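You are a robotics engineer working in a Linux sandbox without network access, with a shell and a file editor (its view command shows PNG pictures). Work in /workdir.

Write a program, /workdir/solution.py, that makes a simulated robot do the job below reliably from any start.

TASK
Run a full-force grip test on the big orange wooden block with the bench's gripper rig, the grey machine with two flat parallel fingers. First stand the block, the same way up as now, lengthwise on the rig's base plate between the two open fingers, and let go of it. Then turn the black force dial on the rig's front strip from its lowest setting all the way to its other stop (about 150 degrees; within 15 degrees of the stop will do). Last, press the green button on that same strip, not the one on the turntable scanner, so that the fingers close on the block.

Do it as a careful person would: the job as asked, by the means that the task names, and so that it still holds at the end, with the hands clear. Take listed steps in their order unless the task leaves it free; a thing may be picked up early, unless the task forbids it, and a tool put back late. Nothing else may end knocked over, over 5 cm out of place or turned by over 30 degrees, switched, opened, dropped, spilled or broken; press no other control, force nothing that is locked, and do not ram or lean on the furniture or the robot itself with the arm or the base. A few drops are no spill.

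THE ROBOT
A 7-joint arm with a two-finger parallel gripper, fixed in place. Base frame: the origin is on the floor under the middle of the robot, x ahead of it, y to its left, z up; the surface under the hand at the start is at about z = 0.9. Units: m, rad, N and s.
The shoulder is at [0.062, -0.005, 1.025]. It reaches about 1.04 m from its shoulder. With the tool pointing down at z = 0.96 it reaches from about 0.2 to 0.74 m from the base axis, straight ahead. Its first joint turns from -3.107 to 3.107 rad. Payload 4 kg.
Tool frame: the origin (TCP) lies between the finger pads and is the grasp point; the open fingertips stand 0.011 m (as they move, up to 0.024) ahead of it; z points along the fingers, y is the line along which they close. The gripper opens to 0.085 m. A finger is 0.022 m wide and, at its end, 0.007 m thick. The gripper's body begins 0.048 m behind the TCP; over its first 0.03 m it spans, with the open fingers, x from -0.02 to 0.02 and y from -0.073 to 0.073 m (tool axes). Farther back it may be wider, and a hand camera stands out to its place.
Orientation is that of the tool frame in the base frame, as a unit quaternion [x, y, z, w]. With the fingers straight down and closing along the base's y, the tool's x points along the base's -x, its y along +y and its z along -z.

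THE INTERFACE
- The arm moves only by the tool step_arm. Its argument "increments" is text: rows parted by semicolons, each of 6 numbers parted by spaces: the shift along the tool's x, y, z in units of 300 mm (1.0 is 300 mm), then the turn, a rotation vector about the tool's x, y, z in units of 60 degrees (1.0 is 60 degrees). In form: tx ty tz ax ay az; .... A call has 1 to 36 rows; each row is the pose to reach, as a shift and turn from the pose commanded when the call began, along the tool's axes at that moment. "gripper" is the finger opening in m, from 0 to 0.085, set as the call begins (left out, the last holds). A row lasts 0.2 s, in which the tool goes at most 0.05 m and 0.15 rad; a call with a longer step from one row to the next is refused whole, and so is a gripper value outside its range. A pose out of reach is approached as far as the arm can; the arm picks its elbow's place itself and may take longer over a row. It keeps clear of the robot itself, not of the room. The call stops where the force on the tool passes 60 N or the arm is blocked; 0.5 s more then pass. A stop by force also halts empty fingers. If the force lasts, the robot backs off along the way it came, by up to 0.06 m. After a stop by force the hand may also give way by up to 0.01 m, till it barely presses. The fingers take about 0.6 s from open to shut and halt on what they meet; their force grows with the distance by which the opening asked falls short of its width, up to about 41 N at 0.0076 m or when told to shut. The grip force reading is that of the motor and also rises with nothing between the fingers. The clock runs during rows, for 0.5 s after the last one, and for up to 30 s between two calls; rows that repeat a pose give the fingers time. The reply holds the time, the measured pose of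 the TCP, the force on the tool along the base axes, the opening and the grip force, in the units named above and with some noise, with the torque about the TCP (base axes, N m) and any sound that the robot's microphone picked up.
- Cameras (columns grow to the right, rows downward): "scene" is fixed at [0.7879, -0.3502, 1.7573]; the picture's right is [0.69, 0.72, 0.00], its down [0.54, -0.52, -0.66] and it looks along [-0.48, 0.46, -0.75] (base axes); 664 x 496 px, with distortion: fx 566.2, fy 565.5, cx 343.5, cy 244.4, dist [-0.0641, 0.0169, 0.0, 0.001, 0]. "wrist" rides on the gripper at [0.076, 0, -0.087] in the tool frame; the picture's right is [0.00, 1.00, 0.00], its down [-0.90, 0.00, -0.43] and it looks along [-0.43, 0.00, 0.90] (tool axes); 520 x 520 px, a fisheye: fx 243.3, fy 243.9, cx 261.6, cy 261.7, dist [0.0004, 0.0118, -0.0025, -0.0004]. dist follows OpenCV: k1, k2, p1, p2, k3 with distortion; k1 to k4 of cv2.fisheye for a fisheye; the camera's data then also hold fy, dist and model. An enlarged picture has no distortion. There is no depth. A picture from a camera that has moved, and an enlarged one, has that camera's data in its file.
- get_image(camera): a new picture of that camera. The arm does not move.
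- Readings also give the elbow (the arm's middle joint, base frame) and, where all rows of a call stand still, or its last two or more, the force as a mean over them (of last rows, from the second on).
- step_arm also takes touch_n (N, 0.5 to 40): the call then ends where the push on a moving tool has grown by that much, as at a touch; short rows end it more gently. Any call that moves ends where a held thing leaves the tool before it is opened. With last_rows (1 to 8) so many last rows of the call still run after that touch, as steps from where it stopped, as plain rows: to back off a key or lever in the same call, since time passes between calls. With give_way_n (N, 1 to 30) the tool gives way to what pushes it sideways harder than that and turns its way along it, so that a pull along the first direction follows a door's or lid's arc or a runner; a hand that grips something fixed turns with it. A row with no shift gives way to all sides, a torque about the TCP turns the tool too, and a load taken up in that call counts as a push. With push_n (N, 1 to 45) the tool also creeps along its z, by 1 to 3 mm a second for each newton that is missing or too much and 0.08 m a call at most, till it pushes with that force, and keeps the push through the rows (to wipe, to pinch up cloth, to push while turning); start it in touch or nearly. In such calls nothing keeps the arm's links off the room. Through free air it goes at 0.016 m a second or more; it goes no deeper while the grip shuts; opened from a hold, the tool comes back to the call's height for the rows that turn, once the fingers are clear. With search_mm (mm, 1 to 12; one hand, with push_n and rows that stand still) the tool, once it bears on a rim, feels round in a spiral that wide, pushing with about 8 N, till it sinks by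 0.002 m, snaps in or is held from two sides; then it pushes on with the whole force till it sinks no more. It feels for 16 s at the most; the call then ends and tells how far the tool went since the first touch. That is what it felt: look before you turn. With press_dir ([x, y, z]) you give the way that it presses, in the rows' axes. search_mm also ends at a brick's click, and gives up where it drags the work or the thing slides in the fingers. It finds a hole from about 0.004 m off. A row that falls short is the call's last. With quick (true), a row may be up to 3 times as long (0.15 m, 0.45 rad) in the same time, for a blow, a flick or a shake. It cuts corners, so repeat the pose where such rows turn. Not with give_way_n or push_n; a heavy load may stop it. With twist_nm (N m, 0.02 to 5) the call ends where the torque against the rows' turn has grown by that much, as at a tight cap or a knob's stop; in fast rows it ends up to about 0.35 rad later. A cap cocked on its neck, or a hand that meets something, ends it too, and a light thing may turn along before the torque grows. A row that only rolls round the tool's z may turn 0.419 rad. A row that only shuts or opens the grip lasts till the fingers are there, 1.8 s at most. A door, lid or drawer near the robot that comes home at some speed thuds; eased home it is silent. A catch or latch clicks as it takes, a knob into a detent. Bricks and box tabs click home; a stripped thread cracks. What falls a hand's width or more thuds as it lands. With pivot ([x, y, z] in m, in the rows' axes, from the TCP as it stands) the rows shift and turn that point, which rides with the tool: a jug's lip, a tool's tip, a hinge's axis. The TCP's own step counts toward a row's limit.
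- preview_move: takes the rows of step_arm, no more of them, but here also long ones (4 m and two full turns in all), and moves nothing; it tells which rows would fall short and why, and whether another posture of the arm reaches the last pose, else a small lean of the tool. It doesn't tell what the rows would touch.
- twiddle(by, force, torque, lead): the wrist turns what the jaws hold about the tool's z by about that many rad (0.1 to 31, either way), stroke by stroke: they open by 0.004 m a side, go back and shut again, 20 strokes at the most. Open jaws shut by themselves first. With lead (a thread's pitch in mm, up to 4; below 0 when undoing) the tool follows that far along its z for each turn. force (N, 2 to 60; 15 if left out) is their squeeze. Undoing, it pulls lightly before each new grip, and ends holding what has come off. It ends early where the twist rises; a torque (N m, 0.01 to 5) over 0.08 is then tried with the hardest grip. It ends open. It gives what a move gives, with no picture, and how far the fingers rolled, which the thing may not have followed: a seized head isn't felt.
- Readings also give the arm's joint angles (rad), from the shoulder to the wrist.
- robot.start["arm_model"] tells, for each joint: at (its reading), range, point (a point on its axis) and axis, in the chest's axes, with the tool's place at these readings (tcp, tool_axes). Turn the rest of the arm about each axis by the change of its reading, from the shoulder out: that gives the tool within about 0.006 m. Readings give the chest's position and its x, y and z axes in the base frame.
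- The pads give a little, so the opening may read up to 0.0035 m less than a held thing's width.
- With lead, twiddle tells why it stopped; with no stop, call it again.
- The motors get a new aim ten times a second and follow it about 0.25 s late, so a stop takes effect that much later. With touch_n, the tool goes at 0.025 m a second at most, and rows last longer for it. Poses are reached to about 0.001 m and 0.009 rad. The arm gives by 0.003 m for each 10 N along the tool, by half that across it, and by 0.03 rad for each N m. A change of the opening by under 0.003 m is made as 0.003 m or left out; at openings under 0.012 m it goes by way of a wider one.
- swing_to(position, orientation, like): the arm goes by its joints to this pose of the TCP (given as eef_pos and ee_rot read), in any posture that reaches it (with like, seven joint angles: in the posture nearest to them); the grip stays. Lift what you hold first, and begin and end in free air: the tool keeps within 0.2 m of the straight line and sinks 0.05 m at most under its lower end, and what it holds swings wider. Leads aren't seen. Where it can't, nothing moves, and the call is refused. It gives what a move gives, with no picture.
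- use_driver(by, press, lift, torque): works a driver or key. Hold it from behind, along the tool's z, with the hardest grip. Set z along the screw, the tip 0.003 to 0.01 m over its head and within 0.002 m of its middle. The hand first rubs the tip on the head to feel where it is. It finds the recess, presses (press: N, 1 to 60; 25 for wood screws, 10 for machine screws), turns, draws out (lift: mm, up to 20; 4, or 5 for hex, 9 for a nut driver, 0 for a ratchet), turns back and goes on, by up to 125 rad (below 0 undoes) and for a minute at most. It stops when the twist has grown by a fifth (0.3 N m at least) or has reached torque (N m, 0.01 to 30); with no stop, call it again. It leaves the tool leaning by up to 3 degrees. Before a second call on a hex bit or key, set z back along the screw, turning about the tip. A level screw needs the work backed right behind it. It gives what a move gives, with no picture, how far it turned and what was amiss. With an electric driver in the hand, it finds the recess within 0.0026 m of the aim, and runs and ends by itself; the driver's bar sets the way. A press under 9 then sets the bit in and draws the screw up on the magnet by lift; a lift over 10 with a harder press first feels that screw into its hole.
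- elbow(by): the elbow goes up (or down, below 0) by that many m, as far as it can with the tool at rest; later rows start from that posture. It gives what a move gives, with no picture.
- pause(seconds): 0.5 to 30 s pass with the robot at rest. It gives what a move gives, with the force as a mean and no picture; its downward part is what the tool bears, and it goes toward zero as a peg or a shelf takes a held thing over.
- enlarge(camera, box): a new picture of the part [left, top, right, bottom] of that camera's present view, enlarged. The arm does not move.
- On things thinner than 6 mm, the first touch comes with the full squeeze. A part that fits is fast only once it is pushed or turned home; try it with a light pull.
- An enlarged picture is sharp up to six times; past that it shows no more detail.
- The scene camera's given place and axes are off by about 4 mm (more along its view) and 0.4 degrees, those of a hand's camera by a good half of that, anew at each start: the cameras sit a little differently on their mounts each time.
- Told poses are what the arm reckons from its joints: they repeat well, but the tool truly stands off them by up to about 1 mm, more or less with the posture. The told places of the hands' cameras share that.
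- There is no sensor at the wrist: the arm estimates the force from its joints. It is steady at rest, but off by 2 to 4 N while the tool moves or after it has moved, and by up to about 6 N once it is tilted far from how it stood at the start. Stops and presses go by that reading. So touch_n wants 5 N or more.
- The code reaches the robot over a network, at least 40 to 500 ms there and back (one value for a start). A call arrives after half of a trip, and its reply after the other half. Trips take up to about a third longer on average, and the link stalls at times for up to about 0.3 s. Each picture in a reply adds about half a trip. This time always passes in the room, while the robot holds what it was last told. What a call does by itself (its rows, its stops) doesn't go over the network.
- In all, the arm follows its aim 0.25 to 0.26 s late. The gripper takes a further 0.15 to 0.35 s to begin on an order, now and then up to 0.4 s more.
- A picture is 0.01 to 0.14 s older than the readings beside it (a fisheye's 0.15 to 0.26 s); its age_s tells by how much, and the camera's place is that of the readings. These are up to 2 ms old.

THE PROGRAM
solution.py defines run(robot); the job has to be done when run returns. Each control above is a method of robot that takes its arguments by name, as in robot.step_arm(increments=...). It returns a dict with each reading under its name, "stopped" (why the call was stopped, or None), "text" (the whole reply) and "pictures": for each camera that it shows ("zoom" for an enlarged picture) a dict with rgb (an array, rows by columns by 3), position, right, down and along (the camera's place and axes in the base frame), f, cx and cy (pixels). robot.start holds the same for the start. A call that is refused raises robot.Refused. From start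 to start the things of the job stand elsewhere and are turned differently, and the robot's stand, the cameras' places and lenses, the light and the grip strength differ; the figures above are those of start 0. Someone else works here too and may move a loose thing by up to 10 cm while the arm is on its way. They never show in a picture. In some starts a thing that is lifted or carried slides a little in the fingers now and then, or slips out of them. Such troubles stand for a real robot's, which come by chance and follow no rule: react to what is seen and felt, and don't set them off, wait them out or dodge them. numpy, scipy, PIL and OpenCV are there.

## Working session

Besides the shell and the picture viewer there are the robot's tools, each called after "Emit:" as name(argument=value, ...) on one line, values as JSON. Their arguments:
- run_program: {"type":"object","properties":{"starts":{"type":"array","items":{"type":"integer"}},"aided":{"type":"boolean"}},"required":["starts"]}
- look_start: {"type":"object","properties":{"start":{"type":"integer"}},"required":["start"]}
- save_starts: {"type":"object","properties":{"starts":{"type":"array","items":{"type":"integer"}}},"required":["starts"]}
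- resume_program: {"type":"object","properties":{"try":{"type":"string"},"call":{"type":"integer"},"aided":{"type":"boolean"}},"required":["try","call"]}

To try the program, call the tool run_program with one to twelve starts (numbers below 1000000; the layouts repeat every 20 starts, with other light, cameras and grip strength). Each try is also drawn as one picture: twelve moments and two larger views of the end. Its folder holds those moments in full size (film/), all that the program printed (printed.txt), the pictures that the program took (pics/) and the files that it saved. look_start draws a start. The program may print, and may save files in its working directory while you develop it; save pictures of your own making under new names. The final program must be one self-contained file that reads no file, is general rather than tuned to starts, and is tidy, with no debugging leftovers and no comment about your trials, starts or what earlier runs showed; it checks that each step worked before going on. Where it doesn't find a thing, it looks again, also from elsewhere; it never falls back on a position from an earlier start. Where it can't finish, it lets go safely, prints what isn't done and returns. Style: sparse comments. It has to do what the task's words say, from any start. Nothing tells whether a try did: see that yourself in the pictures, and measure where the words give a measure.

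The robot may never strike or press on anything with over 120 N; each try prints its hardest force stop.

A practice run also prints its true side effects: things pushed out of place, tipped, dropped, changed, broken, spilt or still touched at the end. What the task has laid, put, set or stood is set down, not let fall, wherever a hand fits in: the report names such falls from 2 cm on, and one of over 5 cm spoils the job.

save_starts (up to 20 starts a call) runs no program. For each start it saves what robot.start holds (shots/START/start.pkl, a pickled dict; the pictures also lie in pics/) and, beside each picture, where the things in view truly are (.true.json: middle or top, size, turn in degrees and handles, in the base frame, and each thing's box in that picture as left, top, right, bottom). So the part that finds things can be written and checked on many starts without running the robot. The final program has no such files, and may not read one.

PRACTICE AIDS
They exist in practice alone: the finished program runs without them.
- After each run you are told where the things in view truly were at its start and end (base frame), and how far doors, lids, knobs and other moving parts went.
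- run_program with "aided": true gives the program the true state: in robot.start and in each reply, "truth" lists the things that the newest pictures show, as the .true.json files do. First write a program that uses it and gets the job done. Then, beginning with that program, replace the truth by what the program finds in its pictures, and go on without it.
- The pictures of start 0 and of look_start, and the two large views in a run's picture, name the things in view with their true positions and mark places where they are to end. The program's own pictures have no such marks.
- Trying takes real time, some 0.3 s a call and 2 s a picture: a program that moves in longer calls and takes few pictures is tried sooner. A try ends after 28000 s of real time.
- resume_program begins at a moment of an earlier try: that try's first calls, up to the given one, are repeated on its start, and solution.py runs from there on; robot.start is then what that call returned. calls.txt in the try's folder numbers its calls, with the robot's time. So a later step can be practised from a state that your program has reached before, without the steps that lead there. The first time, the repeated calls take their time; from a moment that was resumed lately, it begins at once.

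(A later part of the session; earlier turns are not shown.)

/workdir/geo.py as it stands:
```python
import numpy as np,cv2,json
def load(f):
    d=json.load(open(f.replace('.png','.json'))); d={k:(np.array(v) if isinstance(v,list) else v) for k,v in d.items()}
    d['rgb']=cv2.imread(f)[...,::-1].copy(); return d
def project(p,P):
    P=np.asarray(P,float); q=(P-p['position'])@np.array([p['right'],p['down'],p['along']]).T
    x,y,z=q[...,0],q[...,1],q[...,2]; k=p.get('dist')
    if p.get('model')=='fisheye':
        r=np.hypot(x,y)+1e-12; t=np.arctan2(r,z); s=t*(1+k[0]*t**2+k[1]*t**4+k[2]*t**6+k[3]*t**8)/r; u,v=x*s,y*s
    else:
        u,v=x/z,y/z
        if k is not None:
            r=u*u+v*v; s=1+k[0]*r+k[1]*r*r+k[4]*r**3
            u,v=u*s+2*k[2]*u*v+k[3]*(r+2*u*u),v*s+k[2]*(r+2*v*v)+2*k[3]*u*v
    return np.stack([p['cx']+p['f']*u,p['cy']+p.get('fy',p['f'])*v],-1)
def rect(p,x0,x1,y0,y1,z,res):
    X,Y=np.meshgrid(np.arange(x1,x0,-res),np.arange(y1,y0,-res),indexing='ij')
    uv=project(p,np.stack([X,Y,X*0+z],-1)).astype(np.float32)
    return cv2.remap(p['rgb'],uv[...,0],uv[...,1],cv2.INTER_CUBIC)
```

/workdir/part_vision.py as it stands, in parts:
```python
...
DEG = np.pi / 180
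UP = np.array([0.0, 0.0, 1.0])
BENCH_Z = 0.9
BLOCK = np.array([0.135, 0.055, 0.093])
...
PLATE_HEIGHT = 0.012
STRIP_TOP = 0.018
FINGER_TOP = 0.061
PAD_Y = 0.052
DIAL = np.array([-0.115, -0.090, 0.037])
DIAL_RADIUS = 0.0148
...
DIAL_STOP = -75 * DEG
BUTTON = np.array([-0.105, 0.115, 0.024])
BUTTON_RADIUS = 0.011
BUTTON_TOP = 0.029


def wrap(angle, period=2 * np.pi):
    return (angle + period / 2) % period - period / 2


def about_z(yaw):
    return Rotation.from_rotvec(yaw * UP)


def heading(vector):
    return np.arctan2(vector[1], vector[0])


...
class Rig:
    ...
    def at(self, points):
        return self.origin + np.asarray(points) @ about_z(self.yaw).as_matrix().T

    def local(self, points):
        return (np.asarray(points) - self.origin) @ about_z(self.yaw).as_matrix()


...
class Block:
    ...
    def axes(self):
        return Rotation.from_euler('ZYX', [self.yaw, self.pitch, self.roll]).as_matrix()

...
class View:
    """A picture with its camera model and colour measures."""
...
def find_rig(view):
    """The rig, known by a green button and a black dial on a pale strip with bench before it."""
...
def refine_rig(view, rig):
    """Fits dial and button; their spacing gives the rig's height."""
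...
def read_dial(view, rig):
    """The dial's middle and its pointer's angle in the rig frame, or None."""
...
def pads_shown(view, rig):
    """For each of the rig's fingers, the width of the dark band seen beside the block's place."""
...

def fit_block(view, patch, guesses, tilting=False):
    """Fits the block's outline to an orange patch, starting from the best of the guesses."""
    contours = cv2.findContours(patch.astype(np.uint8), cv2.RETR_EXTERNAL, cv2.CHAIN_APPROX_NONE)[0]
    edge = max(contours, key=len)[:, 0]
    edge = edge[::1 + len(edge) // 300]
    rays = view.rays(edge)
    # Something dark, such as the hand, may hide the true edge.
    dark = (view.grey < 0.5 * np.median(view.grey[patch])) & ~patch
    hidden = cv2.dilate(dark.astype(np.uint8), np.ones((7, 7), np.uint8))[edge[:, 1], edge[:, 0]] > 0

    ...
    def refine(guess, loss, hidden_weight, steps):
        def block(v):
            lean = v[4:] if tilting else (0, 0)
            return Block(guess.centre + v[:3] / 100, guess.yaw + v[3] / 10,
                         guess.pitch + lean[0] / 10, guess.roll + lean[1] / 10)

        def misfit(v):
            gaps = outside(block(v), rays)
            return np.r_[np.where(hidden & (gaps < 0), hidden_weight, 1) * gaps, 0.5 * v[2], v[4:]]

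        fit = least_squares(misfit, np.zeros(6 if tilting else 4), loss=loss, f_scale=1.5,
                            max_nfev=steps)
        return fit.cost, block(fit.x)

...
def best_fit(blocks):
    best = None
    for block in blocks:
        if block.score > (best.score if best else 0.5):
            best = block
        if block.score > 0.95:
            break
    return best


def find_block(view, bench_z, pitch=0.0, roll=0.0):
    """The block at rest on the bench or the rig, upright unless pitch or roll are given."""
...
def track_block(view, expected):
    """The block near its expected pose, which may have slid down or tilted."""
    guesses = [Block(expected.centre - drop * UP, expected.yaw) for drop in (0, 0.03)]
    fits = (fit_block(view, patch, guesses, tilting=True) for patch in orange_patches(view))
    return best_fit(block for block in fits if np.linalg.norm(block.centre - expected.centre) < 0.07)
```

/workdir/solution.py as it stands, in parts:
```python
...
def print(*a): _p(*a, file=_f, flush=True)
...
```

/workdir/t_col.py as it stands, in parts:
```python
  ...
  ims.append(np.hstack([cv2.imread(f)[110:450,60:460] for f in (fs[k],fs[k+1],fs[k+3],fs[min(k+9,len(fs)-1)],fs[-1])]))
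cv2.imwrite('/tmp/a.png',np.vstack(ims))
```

```bash
cd /workdir; python3 - <<'E'
s=open('part_vision.py').read()
s=s.replace('''def fit_block(view, patch, guesses, tilting=False):
    """Fits the block's outline to an orange patch, starting from the best of the guesses."""''','''def fit_block(view, patch, guesses, leans=0):
    """Fits the block's outline to an orange patch; leans frees its pitch (1) and roll too (2)."""''')
s=s.replace("            lean = v[4:] if tilting else (0, 0)\n","            lean = np.r_[v[4:], 0, 0]\n")
s=s.replace("np.zeros(6 if tilting else 4), loss=loss, f_scale=1.5,\n                            max_nfev=steps)","np.zeros(4 + leans), loss=loss, f_scale=1.5, max_nfev=steps)")
s=s.replace("tilting=True","leans=1")
s=s.replace("best.score if best else 0.5","best.score if best else 0.45")
s=s.replace('''BUTTON_TOP = 0.029
''','''BUTTON_TOP = 0.029

SHOULDER = np.array([0.062, -0.005, 1.025])
FINGERTIP = 0.024
GRIP_DEPTH = 0.03
OVERVIEW = np.array([0.40, 0.20, 1.17])
SEARCH_SPOTS = ((0.45, 0.05), (0.42, -0.15), (0.55, 0.0), (0.33, 0.05), (0.45, 0.32))


class Unfinished(Exception):
    pass
''').replace("PAD_Y = 0.052\n","")
open('part_vision.py','w').write(s)
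E
cat > part_job.py <<'E'


def pointing_down(yaw):
    return about_z(yaw) * Rotation.from_quat([0, 1, 0, 0])


def ceiling(spot):
    """The highest the downward tool gets over a spot, by the arm's length and its wrist's range."""
    out = min(np.linalg.norm(spot[:2] - SHOULDER[:2]), 0.7)
    wrist = min(np.sqrt(0.725**2 - out**2), np.sqrt(0.42**2 - (out - 0.283)**2) + 0.13)
    return SHOULDER[2] + wrist - 0.31


def yaw_range(spot):
    """The yaws that the last joint allows over a spot."""
    return heading(spot - SHOULDER) + np.array([-345, -15]) * DEG


def allowed_yaw(yaw, spot):
    low, high = yaw_range(spot)
    return np.clip((low + high) / 2 + wrap(yaw - (low + high) / 2), low, high)


class Arm:
    """Moves the downward tool in the base frame. Yaws are unwrapped, as the last joint counts."""

    def __init__(self, robot):
        self.robot = robot
        self.state = robot.start

    @property
    def position(self):
        return np.array(self.state['eef_pos'], float)

    @property
    def rotation(self):
        return Rotation.from_quat(self.state['ee_rot'])

    @property
    def yaw(self):
        rough = self.state['joint angles'][6] - np.pi + heading(self.position - SHOULDER)
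        return rough + wrap(heading(self.rotation.apply([-1, 0, 0])) - rough)

    @property
    def opening(self):
        return self.state['gripper_width']

    def look(self, camera='wrist'):
        reply = self.robot.get_image(camera=camera)
        self.state = {**self.state, **reply}
        return View(reply['pictures'][camera])

    def step(self, rows, **options):
        text = '; '.join(' '.join(f'{value:.5f}' for value in row) for row in rows)
        self.state = self.robot.step_arm(increments=text, **options)

    def grip(self, opening):
        self.step(np.zeros((3, 6)), gripper=opening)

    def move(self, position=None, yaw=None, step=0.04, turn=0.12, **options):
        """Goes in a straight line; tells whether it got there."""
        start, start_yaw = self.position, self.yaw
        position = start if position is None else position
        yaw = start_yaw if yaw is None else yaw
        count = int(max(np.linalg.norm(position - start) / step, abs(yaw - start_yaw) / turn)) + 1
        shares = np.arange(1, count + 1) / count
        calls = int(max(count / 34, abs(yaw - start_yaw) / 2.9)) + 1
        for part in np.array_split(shares, calls):
            to_tool = self.rotation.inv()
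            places = start + part[:, None] * (position - start)
            yaws = start_yaw + part * (yaw - start_yaw)
            rows = [np.r_[to_tool.apply(place - self.position) / 0.3,
                          (to_tool * pointing_down(angle)).as_rotvec() / (60 * DEG)]
                    for place, angle in zip(places, yaws)]
            self.step(rows + rows[-1:], **options)
            if self.state['stopped'] or np.linalg.norm(self.position - places[-1]) > 0.012:
                return False
        return abs(self.yaw - yaw) < 3 * DEG

    def move_to_height(self, z, **options):
        return self.move(np.r_[self.position[:2], min(z, ceiling(self.position))], **options)

    def swing(self, position, yaw):
        """Goes by the joints, into the posture that faces the place with the elbow up."""
        facing = heading(position - SHOULDER)
        like = [facing, 0.4, 0.0, 1.2, 0.0, 1.6, np.pi + yaw - facing]
        try:
            self.state = self.robot.swing_to(position=position.tolist(), like=like,
                                             orientation=pointing_down(yaw).as_quat().tolist())
        except self.robot.Refused:
            return False
        return np.linalg.norm(self.position - position) < 0.012


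class GripTest:
    def __init__(self, robot):
        self.arm = Arm(robot)
        self.rig = None
        self.bench_z = BENCH_Z
        self.regrips = 3

    def travel(self, position, yaw, **options):
        """Takes the empty hand to a place, passing over everything on the bench."""
        arm, clear = self.arm, self.bench_z + 0.145
        if arm.position[2] < clear - 0.01:
            arm.move_to_height(clear)
        above = np.r_[position[:2], min(max(position[2], clear), ceiling(position))]
        if not arm.move(above, yaw, **options):
            arm.move_to_height(self.bench_z + 0.24)
            if not (arm.swing(OVERVIEW, 0.0) and arm.move(above, yaw, **options)):
                return False
        return above[2] < position[2] + 0.002 or arm.move(position, yaw, touch_n=10)

    def survey(self):
        """Pictures of the bench from more and more places."""
        yield self.arm.look()
        yield self.arm.look('scene')
        for x, y in SEARCH_SPOTS:
            spot = np.array([x, y, self.bench_z + 0.25])
            self.travel(spot, allowed_yaw(-40 * DEG, spot), gripper=0.085)
            yield self.arm.look()
        yield self.arm.look('scene')

    def look_at_rig(self):
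        spot = self.rig.at([-0.07, 0, 0.188])
        self.travel(spot, allowed_yaw(self.rig.yaw, spot), gripper=0.085)
        return self.arm.look()

    def locate_rig(self):
        if not self.arm.swing(OVERVIEW, 0.0):
            self.arm.move(OVERVIEW, -np.pi)
            self.arm.swing(OVERVIEW, 0.0)
        for view in self.survey():
            self.rig = find_rig(view)
            if self.rig:
                view = self.look_at_rig()
                rough = find_rig(view)
                self.rig = rough and refine_rig(view, rough)
            if self.rig:
                self.bench_z = self.rig.origin[2] - PLATE_HEIGHT
                if pads_shown(view, self.rig).min() < 0.005:
                    raise Unfinished("the rig's fingers are not seen open")
                return
        raise Unfinished('the rig was not found')

    def is_loaded(self, block):
        offset = self.rig.local(block.centre) - BLOCK[2] / 2 * UP
        return (block.score > 0.75 and np.all(np.abs(offset) < [0.009, 0.011, 0.015])
                and abs(wrap(block.yaw - self.rig.yaw, np.pi)) < 5 * DEG)

    def grip_yaw(self, block):
        low, high = yaw_range(block.centre)
        yaws = low + (block.yaw - low) % np.pi + np.array([0, np.pi])
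        goal = allowed_yaw(self.rig.yaw, self.rig.origin)
        return min(yaws[yaws <= high], key=lambda yaw: abs(yaw - self.arm.yaw) + abs(yaw - goal))

    def locate_block(self):
        """Finds the block and ends with the open hand lined up over it."""
        arm = self.arm
        for view in self.survey():
            block = find_block(view, self.bench_z)
            for _ in range(4):
                if block is None:
                    break
                hover = np.r_[block.centre[:2], max(block.centre[2] + 0.11, self.bench_z + 0.155)]
                self.travel(hover, self.grip_yaw(block), gripper=0.085)
                block = find_block(arm.look(), self.bench_z)
                if (block and block.score > 0.75
                        and np.linalg.norm((block.centre - arm.position)[:2]) < 0.015
                        and abs(wrap(block.yaw - arm.yaw, np.pi)) < 6 * DEG):
                    return block
        raise Unfinished('the block was not found standing upright within reach')

    def holding(self):
        return abs(self.arm.opening - BLOCK[1]) < 0.007

    def block_in_hand(self):
        """The block as seen between the fingers, or None."""
        view = self.arm.look()
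        centre = self.arm.position + (GRIP_DEPTH - BLOCK[2] / 2) * UP
        return track_block(view, Block(centre, self.arm.yaw))

    def held_block(self):
        """The block in the grip, or None if it has slipped out."""
        for _ in range(2):
            block = self.block_in_hand()
            if not self.holding():
                return None
            if block:
                return block
        raise Unfinished('the block in the hand cannot be made out')

    def grip_depth(self, block):
        return block.centre[2] + BLOCK[2] / 2 - self.arm.position[2]

    def release(self):
        """Opens the fingers and rises clear."""
        self.arm.grip(max(0.069, self.arm.opening))
        self.arm.move_to_height(max(self.arm.position[2], self.bench_z + 0.16), step=0.025)

    def pick(self, block):
        """Grips the block, if it is still there when the fingers are round it."""
        arm = self.arm
        yaw = arm.yaw + wrap(block.yaw - arm.yaw, np.pi)
        arm.move(np.r_[block.centre[:2], arm.position[2]], yaw, gripper=0.078)
        arm.move(block.centre + (BLOCK[2] / 2 - GRIP_DEPTH) * UP, yaw, touch_n=8)
        seen = self.block_in_hand()
        if (seen and np.linalg.norm((seen.centre - arm.position)[:2]) < 0.012
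                and abs(wrap(seen.yaw - yaw, np.pi)) < 8 * DEG and self.grip_depth(seen) > 0.012):
            arm.grip(0.0)
            if self.holding():
                return seen
        return None

    def shift_block(self, block, spot, yaw=None, **options):
        """Moves the hand so that the middle of the held block's underside comes to the spot."""
        arm = self.arm
        yaw = arm.yaw if yaw is None else yaw
        offset = np.r_[block.centre[:2], block.bottom] - arm.position
        place = spot - about_z(yaw - arm.yaw).apply(offset)
        return arm.move(np.r_[place[:2], min(place[2], ceiling(place))], yaw, **options)

    def set_down(self, block, spot):
        """Lowers the block till it bears on the spot; False if something holds it up."""
        self.shift_block(block, spot + 0.012 * UP, touch_n=10)
        block = self.held_block()
        for force in (7, 10, 14):
            if block is None or block.bottom > spot[2] + 0.03:
                break
            touched = not self.shift_block(block, spot - 0.012 * UP, step=0.0025, touch_n=force)
            block = self.held_block()
            if block and touched and block.centre[2] - BLOCK[2] / 2 < spot[2] + 0.008:
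                return True
        return block is None

    def carry_height(self):
        return self.rig.origin[2] + FINGER_TOP + 0.02

    def carry(self, block, route):
        """Takes the held block through (place, yaw) stops, raising it again wherever it has sunk."""
        for place, yaw in route:
            if block and block.bottom < self.carry_height() - 0.005:
                self.shift_block(block, np.r_[block.centre[:2], self.carry_height()], step=0.02)
                block = self.held_block()
            if block:
                self.shift_block(block, np.r_[place[:2], self.carry_height()], yaw,
                                 step=0.025, turn=0.1)
                block = self.held_block()
        return block

    def route_to_rig(self, block):
        """Stops from the block to over the rig's gap, short of its middle if reach demands it."""
        rig = self.rig
        height = self.carry_height() + BLOCK[2] + 0.01
        x = next((x for x in np.arange(0, -0.06, -0.01) if ceiling(rig.at([x, 0, 0])) > height), -0.06)
        yaw = allowed_yaw(rig.yaw, rig.origin)
        side = rig.local(block.centre)[1]
        stops = [np.sign(side) * y for y in (0.13, 0.07) if y < abs(side)] + [0]
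        return [(rig.at([x, y, 0]), yaw) for y in stops]

    def transfer(self, block):
        """Takes the gripped block into the rig, or back to its place if that goes wrong."""
        arm = self.arm
        home, home_yaw = np.r_[block.centre[:2], block.bottom], arm.yaw
        depth = self.grip_depth(block)
        self.shift_block(block, np.r_[home[:2], self.carry_height()], step=0.02)
        block = self.held_block()
        if block is None:
            return
        if self.regrips and (self.grip_depth(block) < depth - 0.012 or block.tilt > 6 * DEG):
            self.regrips -= 1
        else:
            block = self.carry(block, self.route_to_rig(block))
            if block and np.linalg.norm((block.centre - self.rig.origin)[:2]) > 0.005:
                self.shift_block(block, self.rig.origin + (STRIP_TOP + 0.02) * UP, touch_n=10)
                block = self.held_block()
            if block is None or self.set_down(block, self.rig.origin):
                return
            block = self.carry(self.held_block(), [(home, home_yaw)])
        if block and not self.set_down(block, home):
            raise Unfinished('the block could not be set down')

    def load_block(self):
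        for _ in range(10):
            block = self.locate_block()
            if self.is_loaded(block):
                return
            block = self.pick(block)
            if block:
                self.transfer(block)
            self.release()
        raise Unfinished('the block did not come to stand between the fingers')

    def centre_on_dial(self, yaw):
        """The dial's middle from two wrist yaws, which cancels the camera's mounting error."""
        hover, seen, turns = self.rig.at(DIAL) + 0.06 * UP, [], []
        for angle in (yaw - 90 * DEG, yaw):
            there = self.arm.move(hover, angle) if seen else self.travel(hover, angle, gripper=0.055)
            reading = there and read_dial(self.arm.look(), self.rig)
            if not reading:
                return None
            seen.append(complex(*reading[0][:2]))
            turns.append(np.exp(1j * self.arm.yaw))
        middle = seen[1] - turns[1] * (seen[1] - seen[0]) / (turns[1] - turns[0])
        return np.array([middle.real, middle.imag, self.rig.at(DIAL)[2]])

    def twist_dial(self, angle, torque):
        """Turns the dial clockwise by the angle, or till its stop resists with the torque."""
        arm = self.arm
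        yaw = allowed_yaw(self.rig.yaw, self.rig.at(DIAL))
        middle = self.centre_on_dial(yaw)
        if middle is None:
            return
        place = middle + (STRIP_TOP - DIAL[2] + FINGERTIP + 0.006) * UP
        arm.move(np.r_[middle[:2], arm.position[2]], yaw, gripper=0.048)
        if arm.move(place, yaw, touch_n=8):
            arm.grip(2 * DIAL_RADIUS - 0.006)
            if abs(arm.opening - 2 * DIAL_RADIUS) < 0.004:
                arm.move(place, yaw - angle, turn=0.06, twist_nm=torque)
            arm.grip(0.048)

    def turn_dial(self):
        for torque in (0.35, 0.5, 0.7, None):
            reading = read_dial(self.look_at_rig(), self.rig)
            left = wrap(reading[1]) - DIAL_STOP if reading else -2 * DIAL_STOP
            if left < 8 * DEG:
                return
            if torque:
                self.twist_dial(left + 8 * DEG, torque)
        raise Unfinished('the dial is not seen at its upper stop')

    def press_button(self, force):
        arm = self.arm
        touch = self.rig.at([BUTTON[0], BUTTON[1], BUTTON_TOP + FINGERTIP])
        yaw = allowed_yaw(self.rig.yaw, touch)
        if self.travel(touch + 0.015 * UP, yaw, gripper=0.0):
            arm.move(touch - 0.016 * UP, yaw, step=0.002, touch_n=force)
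        arm.move(touch + 0.04 * UP, yaw)

    def close_rig(self):
        for force in (7, 11, 16, None):
            view = self.arm.look() if force == 7 else self.look_at_rig()
            block = find_block(view, self.bench_z)
            if not (block and self.is_loaded(block)):
                self.load_block()
                view = self.look_at_rig()
            if force != 7 and pads_shown(view, self.rig).max() < 0.004:
                return
            if force:
                self.press_button(force)
        raise Unfinished("the rig's fingers are not seen closed on the block")

    def let_go(self):
        """Sets down whatever is still held and takes the hand clear."""
        if self.holding() and self.arm.state['grip_force'] > 10:
            self.arm.move_to_height(self.bench_z + 0.04, step=0.003, touch_n=8)
        self.release()


def run(robot):
    test = GripTest(robot)
    steps = [('find the rig', test.locate_rig), ('stand the block in the rig', test.load_block),
             ('turn the dial to its stop', test.turn_dial), ('close the fingers', test.close_rig)]
    for index, (_, step) in enumerate(steps):
        try:
            step()
        except (Unfinished, robot.Refused) as reason:
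            print(f"Not done: {', '.join(name for name, _ in steps[index:])} ({reason}).")
            test.let_go()
            return
    print('Done: the block is in the rig, the dial is at its stop and the fingers are closed.')
E
cat > part_debug.py <<'E'


import sys as _sys
_f = open('log.txt', 'w')
def _log(*a): print(*a, file=_f, flush=True)
def _who():
    fr = _sys._getframe(2); n = []
    while fr and len(n) < 3:
        if fr.f_code.co_name not in ('step', 'w', 'move', 'look', 'run', '_run', '<module>', 'shift_block', 'block_in_hand'): n.append(fr.f_code.co_name)
        if fr.f_code.co_name == 'run': break
        fr = fr.f_back
    return '<'.join(n)
_KEYS = ('time_s','eef_pos','ee_rot','wrist_force','ft_torque','gripper_width','grip_force','joint angles','elbow','chest position','chest axes','mean force')
def _wrap(name):
    old = getattr(Arm, name)
    def w(self, *a, **k):
        r = old(self, *a, **k); L = self.state
        extra = [l[:70] for l in L['text'].split('\n') if l.split(':')[0] not in _KEYS and not l.startswith('joints allow')]
        _log(f"{L['time_s']:.1f} {name} {_who()} p{np.round(self.position * 1000).astype(int)} y{self.yaw / DEG:.0f} F{L['wrist_force']} w{L['gripper_width']}/{L['grip_force']}", np.round(L['joint angles'], 1) if name == 'swing' else '', extra or '')
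        return r
    setattr(Arm, name, w)
_wrap('step'); _wrap('swing')
_ol = Arm.look
def _look(self, camera='wrist'):
    v = _ol(self, camera)
    t = [t for t in self.state.get('truth', []) if t['name'] == 'wooden block']
    _log('   look', camera, *([t[0]['centre'], t[0]['yaw'], t[0]['tilt']] if t else []))
    return v
Arm.look = _look
def _wf(name):
    old = globals()[name]
    def w(*a, **k):
        r = old(*a, **k)
        if isinstance(r, Block): s = f'{np.round(r.centre * 1000).astype(int)} y{r.yaw / DEG:.1f} p{r.pitch / DEG:.1f} r{r.roll / DEG:.1f} s{r.score:.2f}'
        elif isinstance(r, Rig): s = f'{np.round(r.origin * 1000, 1)} y{r.yaw / DEG:.1f}'
        elif isinstance(r, tuple): s = f'{np.round(r[0] * 1000, 1)} {r[1] / DEG:.1f}'
        else: s = r
        _log('     ', name, s)
        return r
    globals()[name] = w
for _n in ('find_rig', 'refine_rig', 'read_dial', 'pads_shown', 'find_block', 'track_block'): _wf(_n)
E
cat > mk.sh <<'E'
#!/bin/bash
cd /workdir; cat part_vision.py part_job.py > solution.py
for p in "$@"; do cat part_$p.py >> solution.py; done
python3 -m py_compile solution.py
E
chmod +x mk.sh; ./mk.sh debug
```

```text
(no output)
```

Emit:
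run_program(starts=[2,10,3], aided=true)

```text
start 2: the program ran to its end; ended at 88 s after 54 calls; force stops 0; side effects: none; picture: runs/005_start2/film.png
truly, at the start (base frame, m): wooden block middle [0.526, -0.097, 0.946], turned 150.0 degrees; gripper test bed top [0.626, 0.27, 0.912], turned 180.0 degrees; grip force dial middle [0.511, 0.18, 0.945], turned to -75.0 degrees (shut -75.0, open 75.0); close button middle [0.521, 0.385, 0.936], slid to -0.0 (shut 0.0, open 0.004); open button middle [0.521, 0.32, 0.936], slid to -0.0 (shut 0.0, open 0.004); gripper finger middle [0.658, 0.207, 0.947], slid to 0.0 (shut 0.0, open 0.05); gripper finger middle [0.658, 0.333, 0.947], slid to 0.0 (shut 0.0, open 0.05)
truly, at the end (base frame, m): wooden block middle [0.621, 0.27, 0.959], turned 180.0 degrees; grip force dial middle [0.511, 0.18, 0.945], turned to 75.0 degrees (shut -75.0, open 75.0); close button middle [0.521, 0.385, 0.936], slid to -0.0 (shut 0.0, open 0.004); open button middle [0.521, 0.32, 0.936], slid to -0.0 (shut 0.0, open 0.004); gripper finger middle [0.658, 0.231, 0.947], slid to 0.0245 (shut 0.0, open 0.05); gripper finger middle [0.658, 0.308, 0.947], slid to 0.0245 (shut 0.0, open 0.05)
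truly, parts that move: grip force dial turns from -75 (shut) to 75 (open) degrees: -75 at the start, -75 to 75 on the way, 75 at the end; close button slides from 0 (shut) to 4 (open) mm: -0 at the start, -0 to 3.4 on the way, -0 at the end; open button slides from 0 (shut) to 4 (open) mm: -0 at the start, -0 to -0 on the way, -0 at the end; gripper finger slides from 0 (shut) to 50 (open) mm: 0 at the start, 0 to 24.5 on the way, 24.5 at the end; scan button slides from 0 (shut) to 4 (open) mm: -0 at the start, -0 to -0 on the way, -0 at the end; scanner turntable turns from 0 (shut) to 360 (open) degrees: 0 at the start, 0 to 0 on the way, 0 at the end
Done: the block is in the rig, the dial is at its stop and the fingers are closed.

start 10: the program ran to its end; ended at 126 s after 65 calls; force stops 0; side effects: none; picture: runs/005_start10/film.png
truly, at the start (base frame, m): wooden block middle [0.562, 0.003, 0.946], turned 76.0 degrees; gripper test bed top [0.626, 0.32, 0.912], turned 180.0 degrees; grip force dial middle [0.511, 0.23, 0.945], turned to -75.0 degrees (shut -75.0, open 75.0); close button middle [0.521, 0.435, 0.936], slid to -0.0 (shut 0.0, open 0.004); scan button middle [0.641, -0.145, 0.951], slid to -0.0 (shut 0.0, open 0.004)
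truly, at the end (base frame, m): wooden block middle [0.624, 0.32, 0.959], turned -180.0 degrees; grip force dial middle [0.511, 0.23, 0.945], turned to 73.9 degrees (shut -75.0, open 75.0); close button middle [0.521, 0.435, 0.936], slid to -0.0 (shut 0.0, open 0.004); open button middle [0.521, 0.37, 0.936], slid to -0.0 (shut 0.0, open 0.004); gripper finger middle [0.658, 0.282, 0.947], slid to 0.0245 (shut 0.0, open 0.05); gripper finger middle [0.658, 0.358, 0.947], slid to 0.0245 (shut 0.0, open 0.05); left workbench drawer middle [0.602, 0.029, 0.776], slid to 0.0 (shut 0.0, open 0.465)
truly, parts that move: grip force dial turns from -75 (shut) to 75 (open) degrees: -75 at the start, -75 to 73.9 on the way, 73.9 at the end; close button slides from 0 (shut) to 4 (open) mm: -0 at the start, -0 to 3.5 on the way, -0 at the end; scan button slides from 0 (shut) to 4 (open) mm: -0 at the start, -0 to -0 on the way, -0 at the end; open button slides from 0 (shut) to 4 (open) mm: -0 at the start, -0 to -0 on the way, -0 at the end; gripper finger slides from 0 (shut) to 50 (open) mm: 0 at the start, 0 to 24.5 on the way, 24.5 at the end; left workbench drawer slides from 0 (shut) to 465 (open) mm: 0 at the start, 0 to 0 on the way, 0 at the end; scanner turntable turns from 0 (shut) to 360 (open) degrees: 0 at the start, 0 to 0 on the way, 0 at the end
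Done: the block is in the rig, the dial is at its stop and the fingers are closed.

start 3: the program ran to its end; ended at 123 s after 54 calls; force stops 0; side effects: none; picture: runs/005_start3/film.png
truly, at the start (base frame, m): wooden block middle [0.447, -0.067, 0.946], turned 14.0 degrees; gripper test bed top [0.576, 0.32, 0.912], turned 180.0 degrees; grip force dial middle [0.461, 0.23, 0.945], turned to -75.0 degrees (shut -75.0, open 75.0); close button middle [0.471, 0.435, 0.936], slid to -0.0 (shut 0.0, open 0.004); scan button middle [0.591, -0.145, 0.951], slid to -0.0 (shut 0.0, open 0.004); scanner turntable middle [0.721, -0.06, 0.952], turned to 0.0 degrees (shut 0.0, open 360.0)
truly, at the end (base frame, m): wooden block middle [0.575, 0.32, 0.959], turned 180.0 degrees; grip force dial middle [0.461, 0.23, 0.945], turned to 75.0 degrees (shut -75.0, open 75.0); close button middle [0.471, 0.435, 0.936], slid to -0.0 (shut 0.0, open 0.004); open button middle [0.471, 0.37, 0.936], slid to -0.0 (shut 0.0, open 0.004); gripper finger middle [0.608, 0.281, 0.947], slid to 0.0245 (shut 0.0, open 0.05); gripper finger middle [0.608, 0.358, 0.947], slid to 0.0245 (shut 0.0, open 0.05); left workbench drawer middle [0.552, 0.029, 0.776], slid to 0.0 (shut 0.0, open 0.465)
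truly, parts that move: grip force dial turns from -75 (shut) to 75 (open) degrees: -75 at the start, -75 to 75 on the way, 75 at the end; close button slides from 0 (shut) to 4 (open) mm: -0 at the start, -0 to 3.5 on the way, -0 at the end; scan button slides from 0 (shut) to 4 (open) mm: -0 at the start, -0 to -0 on the way, -0 at the end; scanner turntable turns from 0 (shut) to 360 (open) degrees: 0 at the start, 0 to 0 on the way, 0 at the end; open button slides from 0 (shut) to 4 (open) mm: -0 at the start, -0 to -0 on the way, -0 at the end; gripper finger slides from 0 (shut) to 50 (open) mm: 0 at the start, 0 to 24.5 on the way, 24.5 at the end; left workbench drawer slides from 0 (shut) to 465 (open) mm: 0 at the start, 0 to 0 on the way, 0 at the end
Done: the block is in the rig, the dial is at its stop and the fingers are closed.
```

```bash
cd /workdir; cat > lg.sh <<'E'
#!/bin/bash
# compact log
sed -e 's/^   look \(wrist\)\?/ L/; s/^      / /; s/<load_block//; s/<transfer//' -e "s/stopped in row [0-9]*: //" $1/log.txt | awk '/^[0-9]/{printf "\n%s",$0;next}{printf " |%s",$0}' | sed 's/ step / /' | cut -c1-230
echo
E
chmod +x lg.sh; ./lg.sh runs/005_start2; ./lg.sh runs/005_start10 | head -24
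```

```text
4.4 swing locate_rig p[ 400  200 1170] y-0 F[0.2, -1.1, 1.0] w0.0851/0.0 [ 0.4  0.2 -0.2  1.2  0.   1.7  2.6]  | L [0.526, -0.097, 0.946] 150.0 0 | find_rig [621.8 261.9 912. ] y-2.0
6.5 travel<look_at_rig<locate_rig p[ 551  265 1100] y-2 F[0.7, -0.4, -0.7] w0.0851/0.1   | L [0.526, -0.097, 0.946] 150.0 0 | find_rig [623.5 263.8 912. ] y-2.0 | refine_rig [627.1 266.9 911. ] y-0.4 | pads_shown [0.013  0.0115] |
10.0 travel<locate_block p[ 529 -112 1056] y-32 F[1.5, -1.2, -0.6] w0.0851/0.0   | L [0.526, -0.097, 0.946] 150.0 0 | find_block [525 -98 948] y150.2 p0.0 r0.0 s0.98
11.2 pick p[ 525  -98 1056] y-30 F[-0.5, -2.7, 0.0] w0.0781/0.0  
15.6 pick p[525 -98 964] y-30 F[2.0, -1.1, 1.7] w0.0781/0.1   | L [0.526, -0.097, 0.946] 150.0 0 | track_block [ 527 -100  944] y-29.8 p-0.1 r0.0 s0.95
17.6 grip<pick p[525 -98 965] y-30 F[-2.4, -0.7, 2.5] w0.0552/32.6  
19.4 transfer p[ 526  -98 1059] y-30 F[-0.1, -2.5, -4.2] w0.0552/32.3   | L [0.526, -0.098, 1.04] 150.0 1 | track_block [ 527 -100 1038] y-30.1 p0.5 r0.0 s0.99
22.3 carry p[ 604  139 1060] y-1 F[-0.1, 0.0, -4.6] w0.0552/32.4   | L [0.604, 0.139, 1.042] 179.0 0 | track_block [ 606  137 1040] y-0.8 p0.1 r0.0 s0.99
23.8 carry p[ 605  199 1059] y-1 F[1.9, -2.1, -4.0] w0.0552/32.1   | L [0.605, 0.199, 1.041] 179.0 0 | track_block [ 607  197 1039] y-0.7 p0.1 r0.0 s0.99
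25.3 carry p[ 605  269 1059] y-0 F[-1.6, 0.9, -2.3] w0.0552/32.7   | L [0.605, 0.269, 1.04] 180.0 0 | track_block [ 607  267 1038] y-0.4 p-0.3 r0.0 s0.99
28.1 transfer p[ 624  268 1017] y-0 F[1.0, -1.5, -3.0] w0.0552/31.7   | L [0.625, 0.268, 0.999] 180.0 0 | track_block [627 266 996] y-0.5 p-0.0 r0.0 s0.99
30.1 set_down p[625 269 991] y-0 F[-0.9, -0.7, -1.6] w0.0552/32.3   | L [0.625, 0.269, 0.972] 180.0 0 | track_block [633 267 978] y-0.5 p-8.6 r0.0 s0.98
32.9 set_down p[620 269 977] y-0 F[1.8, -1.0, -1.3] w0.0552/32.3  ['the force on the tool changed by as much as was ask'] | L [0.621, 0.269, 0.959] 180.0 0 | track_block [623 267 957] y-0.5 p-0.3 r0.0 s0.98
34.6 grip<release p[621 269 977] y-0 F[0.9, -1.6, 1.9] w0.0693/0.1  
36.2 move_to_height<release p[ 621  269 1058] y-0 F[-0.6, -0.6, 0.8] w0.0693/0.2   | L [0.621, 0.269, 0.958] 180.0 0 | find_block [623 266 961] y-0.4 p0.0 r0.0 s0.97
37.4 travel<locate_block p[ 623  265 1071] y-0 F[-0.7, -1.1, -0.4] w0.0851/0.0   | L [0.621, 0.269, 0.958] 180.0 0 | find_block [623 266 961] y-0.4 p0.0 r0.0 s0.97
38.8 travel<look_at_rig<turn_dial p[ 557  268 1100] y-1 F[0.9, -2.0, -0.6] w0.0851/0.0   | L [0.621, 0.269, 0.958] 180.0 0 | read_dial [511.2 178.2 948. ] 75.5
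42.5 travel<centre_on_dial<twist_dial p[ 512  178 1044] y-90 F[0.8, -0.8, 0.3] w0.0552/0.1  
44.7 travel<centre_on_dial<twist_dial p[ 511  178 1008] y-90 F[0.1, -0.6, 2.6] w0.0552/0.0   | L [0.621, 0.269, 0.958] 180.0 0 | read_dial [510.  178.5 948. ] 75.0
48.4 centre_on_dial<twist_dial<turn_dial p[ 512  178 1008] y-1 F[0.6, -2.7, 1.2] w0.0552/0.1   | L [0.621, 0.269, 0.958] 180.0 0 | read_dial [511.6 177.7 948. ] 75.4
49.5 twist_dial<turn_dial p[ 511  178 1008] y-0 F[0.7, -1.4, 1.6] w0.048/0.1  
52.2 twist_dial<turn_dial p[511 180 959] y-0 F[-0.6, -2.2, 2.3] w0.048/0.0  
54.5 grip<twist_dial<turn_dial p[511 180 959] y-0 F[-0.9, -1.8, 2.8] w0.0297/19.4  
60.8 twist_dial<turn_dial p[511 180 959] y-81 F[-4.4, 0.9, 2.3] w0.0297/19.5  ['heard: click']
66.6 twist_dial<turn_dial p[510 179 959] y-158 F[-0.7, 1.4, 0.9] w0.0297/19.1  ['heard: click']
68.1 grip<twist_dial<turn_dial p[511 178 959] y-159 F[-0.3, -0.4, 0.3] w0.048/0.0  
69.5 move_to_height<travel<look_at_rig p[ 511  178 1044] y-159 F[0.4, -2.3, -0.9] w0.048/0.1  
75.1 travel<look_at_rig<turn_dial p[ 557  268 1099] y-0 F[-1.5, -2.1, 0.4] w0.0851/0.0   | L [0.621, 0.269, 0.958] 180.0 0 | read_dial [511.1 178.4 948. ] -74.6 | L [0.621, 0.269, 0.958] 180.0 0 | find_block [622 266 962] y-0.5 p0
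77.5 travel<press_button<close_rig p[ 524  383 1044] y-0 F[-1.9, -1.6, 1.8] w0.0/26.3  
80.8 travel<press_button<close_rig p[523 382 979] y-0 F[1.0, -2.2, 1.7] w0.0/26.4  
84.0 press_button<close_rig p[523 382 962] y-0 F[2.3, 0.8, 4.3] w0.0/23.3  ['heard: click', 'the force on the tool changed by as much as was ask']
85.2 press_button<close_rig p[ 522  383 1004] y-1 F[2.3, -0.7, -2.2] w0.0/26.7  
86.4 move_to_height<travel<look_at_rig p[ 522  382 1043] y-1 F[0.1, -1.9, -0.6] w0.0/26.5  
87.9 travel<look_at_rig<close_rig p[ 557  267 1099] y-0 F[-1.9, -0.6, 0.1] w0.0851/0.0   | L [0.621, 0.27, 0.959] 180.0 0 | find_block [623 267 959] y179.6 p0.0 r0.0 s0.99 | pads_shown [0. 0.]


5.2 swing locate_rig p[ 400  200 1170] y-0 F[0.2, -0.8, -0.6] w0.0853/0.1 [ 0.4  0.2 -0.1  1.2  0.   1.7  2.6]  | L [0.562, 0.003, 0.946] 76.0 0 | find_rig [621.2 314.9 912. ] y-2.0
8.0 travel<look_at_rig<locate_rig p[ 550  318 1099] y-2 F[-0.2, -0.5, -0.2] w0.0853/0.1   | L [0.562, 0.003, 0.946] 76.0 0 | find_rig [628.3 320.8 912. ] y1.0 | refine_rig [626.3 319.7 910.3] y-0.1 | pads_shown [0.0135 0.0115] | L
13.4 travel<locate_block p[ 562    9 1056] y-104 F[1.3, -0.2, -0.6] w0.0853/0.1   | L [0.562, 0.003, 0.946] 76.0 0 | find_block [562   3 946] y75.5 p0.0 r0.0 s0.97
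15.6 pick p[ 562    4 1057] y-104 F[-0.3, 0.1, -0.5] w0.078/0.0  
20.4 pick p[563   3 962] y-105 F[0.3, -0.4, -0.6] w0.078/0.1   | L [0.562, 0.003, 0.946] 76.0 0 | track_block [562   2 943] y-104.5 p1.6 r0.0 s0.93
23.1 grip<pick p[563   3 963] y-105 F[0.2, -0.2, 2.8] w0.0568/41.3  
25.0 transfer p[ 563    3 1059] y-105 F[1.6, -0.2, -1.7] w0.0372/2.6  ['the held thing left the tool; the commanded pose is '] | L [0.562, 0.003, 0.946] 75.0 0 | track_block None
27.6 grip<release p[ 563    3 1059] y-105 F[2.1, -1.4, -1.1] w0.0693/0.0  
28.8 move_to_height<release p[ 563    3 1059] y-105 F[2.1, -1.4, -1.1] w0.0693/0.0   | L [0.562, 0.003, 0.946] 75.0 0 | find_block [563   4 946] y74.3 p0.0 r0.0 s0.98
30.6 travel<locate_block p[ 563    3 1056] y-105 F[1.3, -0.6, -1.6] w0.0853/0.2   | L [0.562, 0.003, 0.946] 75.0 0 | find_block [563   4 946] y74.3 p0.0 r0.0 s0.96
32.5 pick p[ 563    5 1056] y-106 F[1.0, 0.0, -0.8] w0.0785/0.1  
37.2 pick p[563   4 963] y-106 F[0.1, -0.7, -0.5] w0.0785/0.1   | L [0.562, 0.003, 0.946] 75.0 0 | track_block [563   2 943] y-105.5 p1.4 r0.0 s0.94
40.3 grip<pick p[564   5 963] y-106 F[0.8, -0.5, -0.1] w0.0568/41.9  
42.3 transfer p[ 564    4 1059] y-106 F[-1.3, -2.3, -4.3] w0.0568/42.6   | L [0.563, 0.003, 1.042] 75.0 0 | track_block [ 563    0 1038] y-105.4 p0.8 r0.0 s0.94
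47.7 carry p[ 583  189 1060] y-0 F[-2.5, -0.8, -6.2] w0.0568/42.0   | L [0.584, 0.189, 1.044] 180.0 0 | track_block [ 586  188 1041] y-0.3 p0.2 r0.0 s0.99
49.8 carry p[ 583  251 1058] y0 F[-1.0, -1.1, -3.3] w0.0568/42.0   | L [0.584, 0.252, 1.041] -180.0 0 | track_block [ 586  251 1038] y0.1 p0.5 r0.0 s0.99
51.9 carry p[ 583  320 1058] y0 F[1.1, -0.6, -5.1] w0.0568/41.9   | L [0.584, 0.32, 1.042] -180.0 0 | track_block [ 586  319 1038] y0.0 p0.2 r0.0 s0.99
55.9 transfer p[ 623  320 1015] y0 F[-1.5, 1.3, -3.3] w0.0568/41.9   | L [0.624, 0.32, 0.998] -180.0 0 | track_block [626 319 995] y-0.0 p0.0 r0.0 s0.99
58.4 set_down p[624 321 990] y0 F[0.0, -0.2, -3.7] w0.0568/41.9   | L [0.625, 0.321, 0.973] -180.0 0 | track_block [627 320 970] y0.1 p0.3 r0.0 s0.99
61.9 set_down p[623 320 975] y-0 F[-0.4, -2.2, -2.6] w0.0568/41.0  ['the force on the tool changed by as much as was ask'] | L [0.624, 0.32, 0.959] -180.0 0 | track_block [626 319 956] y0.1 p-0.0 r0.0 s0.99
64.2 grip<release p[623 320 976] y-0 F[-0.3, 1.1, -0.3] w0.0695/0.0  
65.8 move_to_height<release p[ 623  321 1039] y-0 F[-0.2, 0.2, -1.3] w0.0695/0.1   | L [0.624, 0.32, 0.958] -180.0 0 | find_block [626 320 958] y-0.0 p0.0 r0.0 s0.98
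67.5 travel<locate_block p[ 626  319 1035] y-0 F[-0.5, 1.1, 0.3] w0.0853/0.0   | L [0.624, 0.32, 0.958] -180.0 0 | find_block [626 320 958] y-0.1 p0.0 r0.0 s0.99
```

```bash
cd /workdir; cat > show_fit.py <<'E'
import sys,glob,numpy as np,cv2,itertools
from geo import load,project
from part_vision import *
def draw(p,b):
    im=p['rgb'][...,::-1].copy()
    if b is None: return im
    C=np.array(list(itertools.product((-.5,.5),repeat=3)))
    for i,j in itertools.combinations(range(8),2):
        if np.abs(C[i]-C[j]).sum()==1:
            P=(np.linspace(C[i],C[j],20)*BLOCK)@b.axes.T+b.centre
            cv2.polylines(im,[project(p,P).round().astype(np.int32)],False,(255,0,0),1)
    return im
def masks(v):
    return (np.digitize(v.warmth,[0.24,0.30,0.37])*80).astype(np.uint8)[...,None].repeat(3,2)
if __name__=='__main__':
    ims=[]
    for f in sys.argv[1:]:
        p=load(f); v=View(p)
        x=-p['down']*0.9-p['along']*0.43; yaw=np.arctan2(-x[1],-x[0]); tcp=p['position']+[0.076*np.cos(yaw),0.076*np.sin(yaw),-0.087]
        b=track_block(v,Block(tcp-[0,0,0.0165],yaw)); print(f,b)
        ims.append(np.vstack([draw(p,b)[110:450,60:460],masks(v)[110:450,60:460]]))
    cv2.imwrite('/tmp/a.png',np.hstack(ims))
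E
F=($(ls runs/005_start2/pics/*wrist.png)); python3 show_fit.py ${F[10]} runs/004_start1/pics/025_wrist.png $(ls runs/004_start15/pics/*wrist.png | sed -n '5p;7p')
```

```text
runs/005_start2/pics/025_wrist.png Block(centre=array([0.62699873, 0.26625802, 0.99622043]), yaw=np.float64(-0.008194921719254863), pitch=np.float64(-0.0008443080742623378), roll=np.float64(0.0), score=np.float64(0.9897680763983628))
runs/004_start1/pics/025_wrist.png Block(centre=array([0.53101563, 0.31904224, 0.96586845]), yaw=np.float64(0.004470985466754967), pitch=np.float64(-0.12552770645129757), roll=np.float64(0.0), score=np.float64(0.9864081996434938))
runs/004_start15/pics/008_wrist.png Block(centre=array([0.60618894, 0.08344796, 0.94368708]), yaw=np.float64(-2.780857968325089), pitch=np.float64(0.015281260543447497), roll=np.float64(0.0), score=np.float64(0.6598377552053095))
runs/004_start15/pics/013_wrist.png Block(centre=array([0.60606662, 0.08496492, 1.01994898]), yaw=np.float64(-2.776165946268258), pitch=np.float64(0.013521832067040282), roll=np.float64(0.0), score=np.float64(0.6882735453359733))
```

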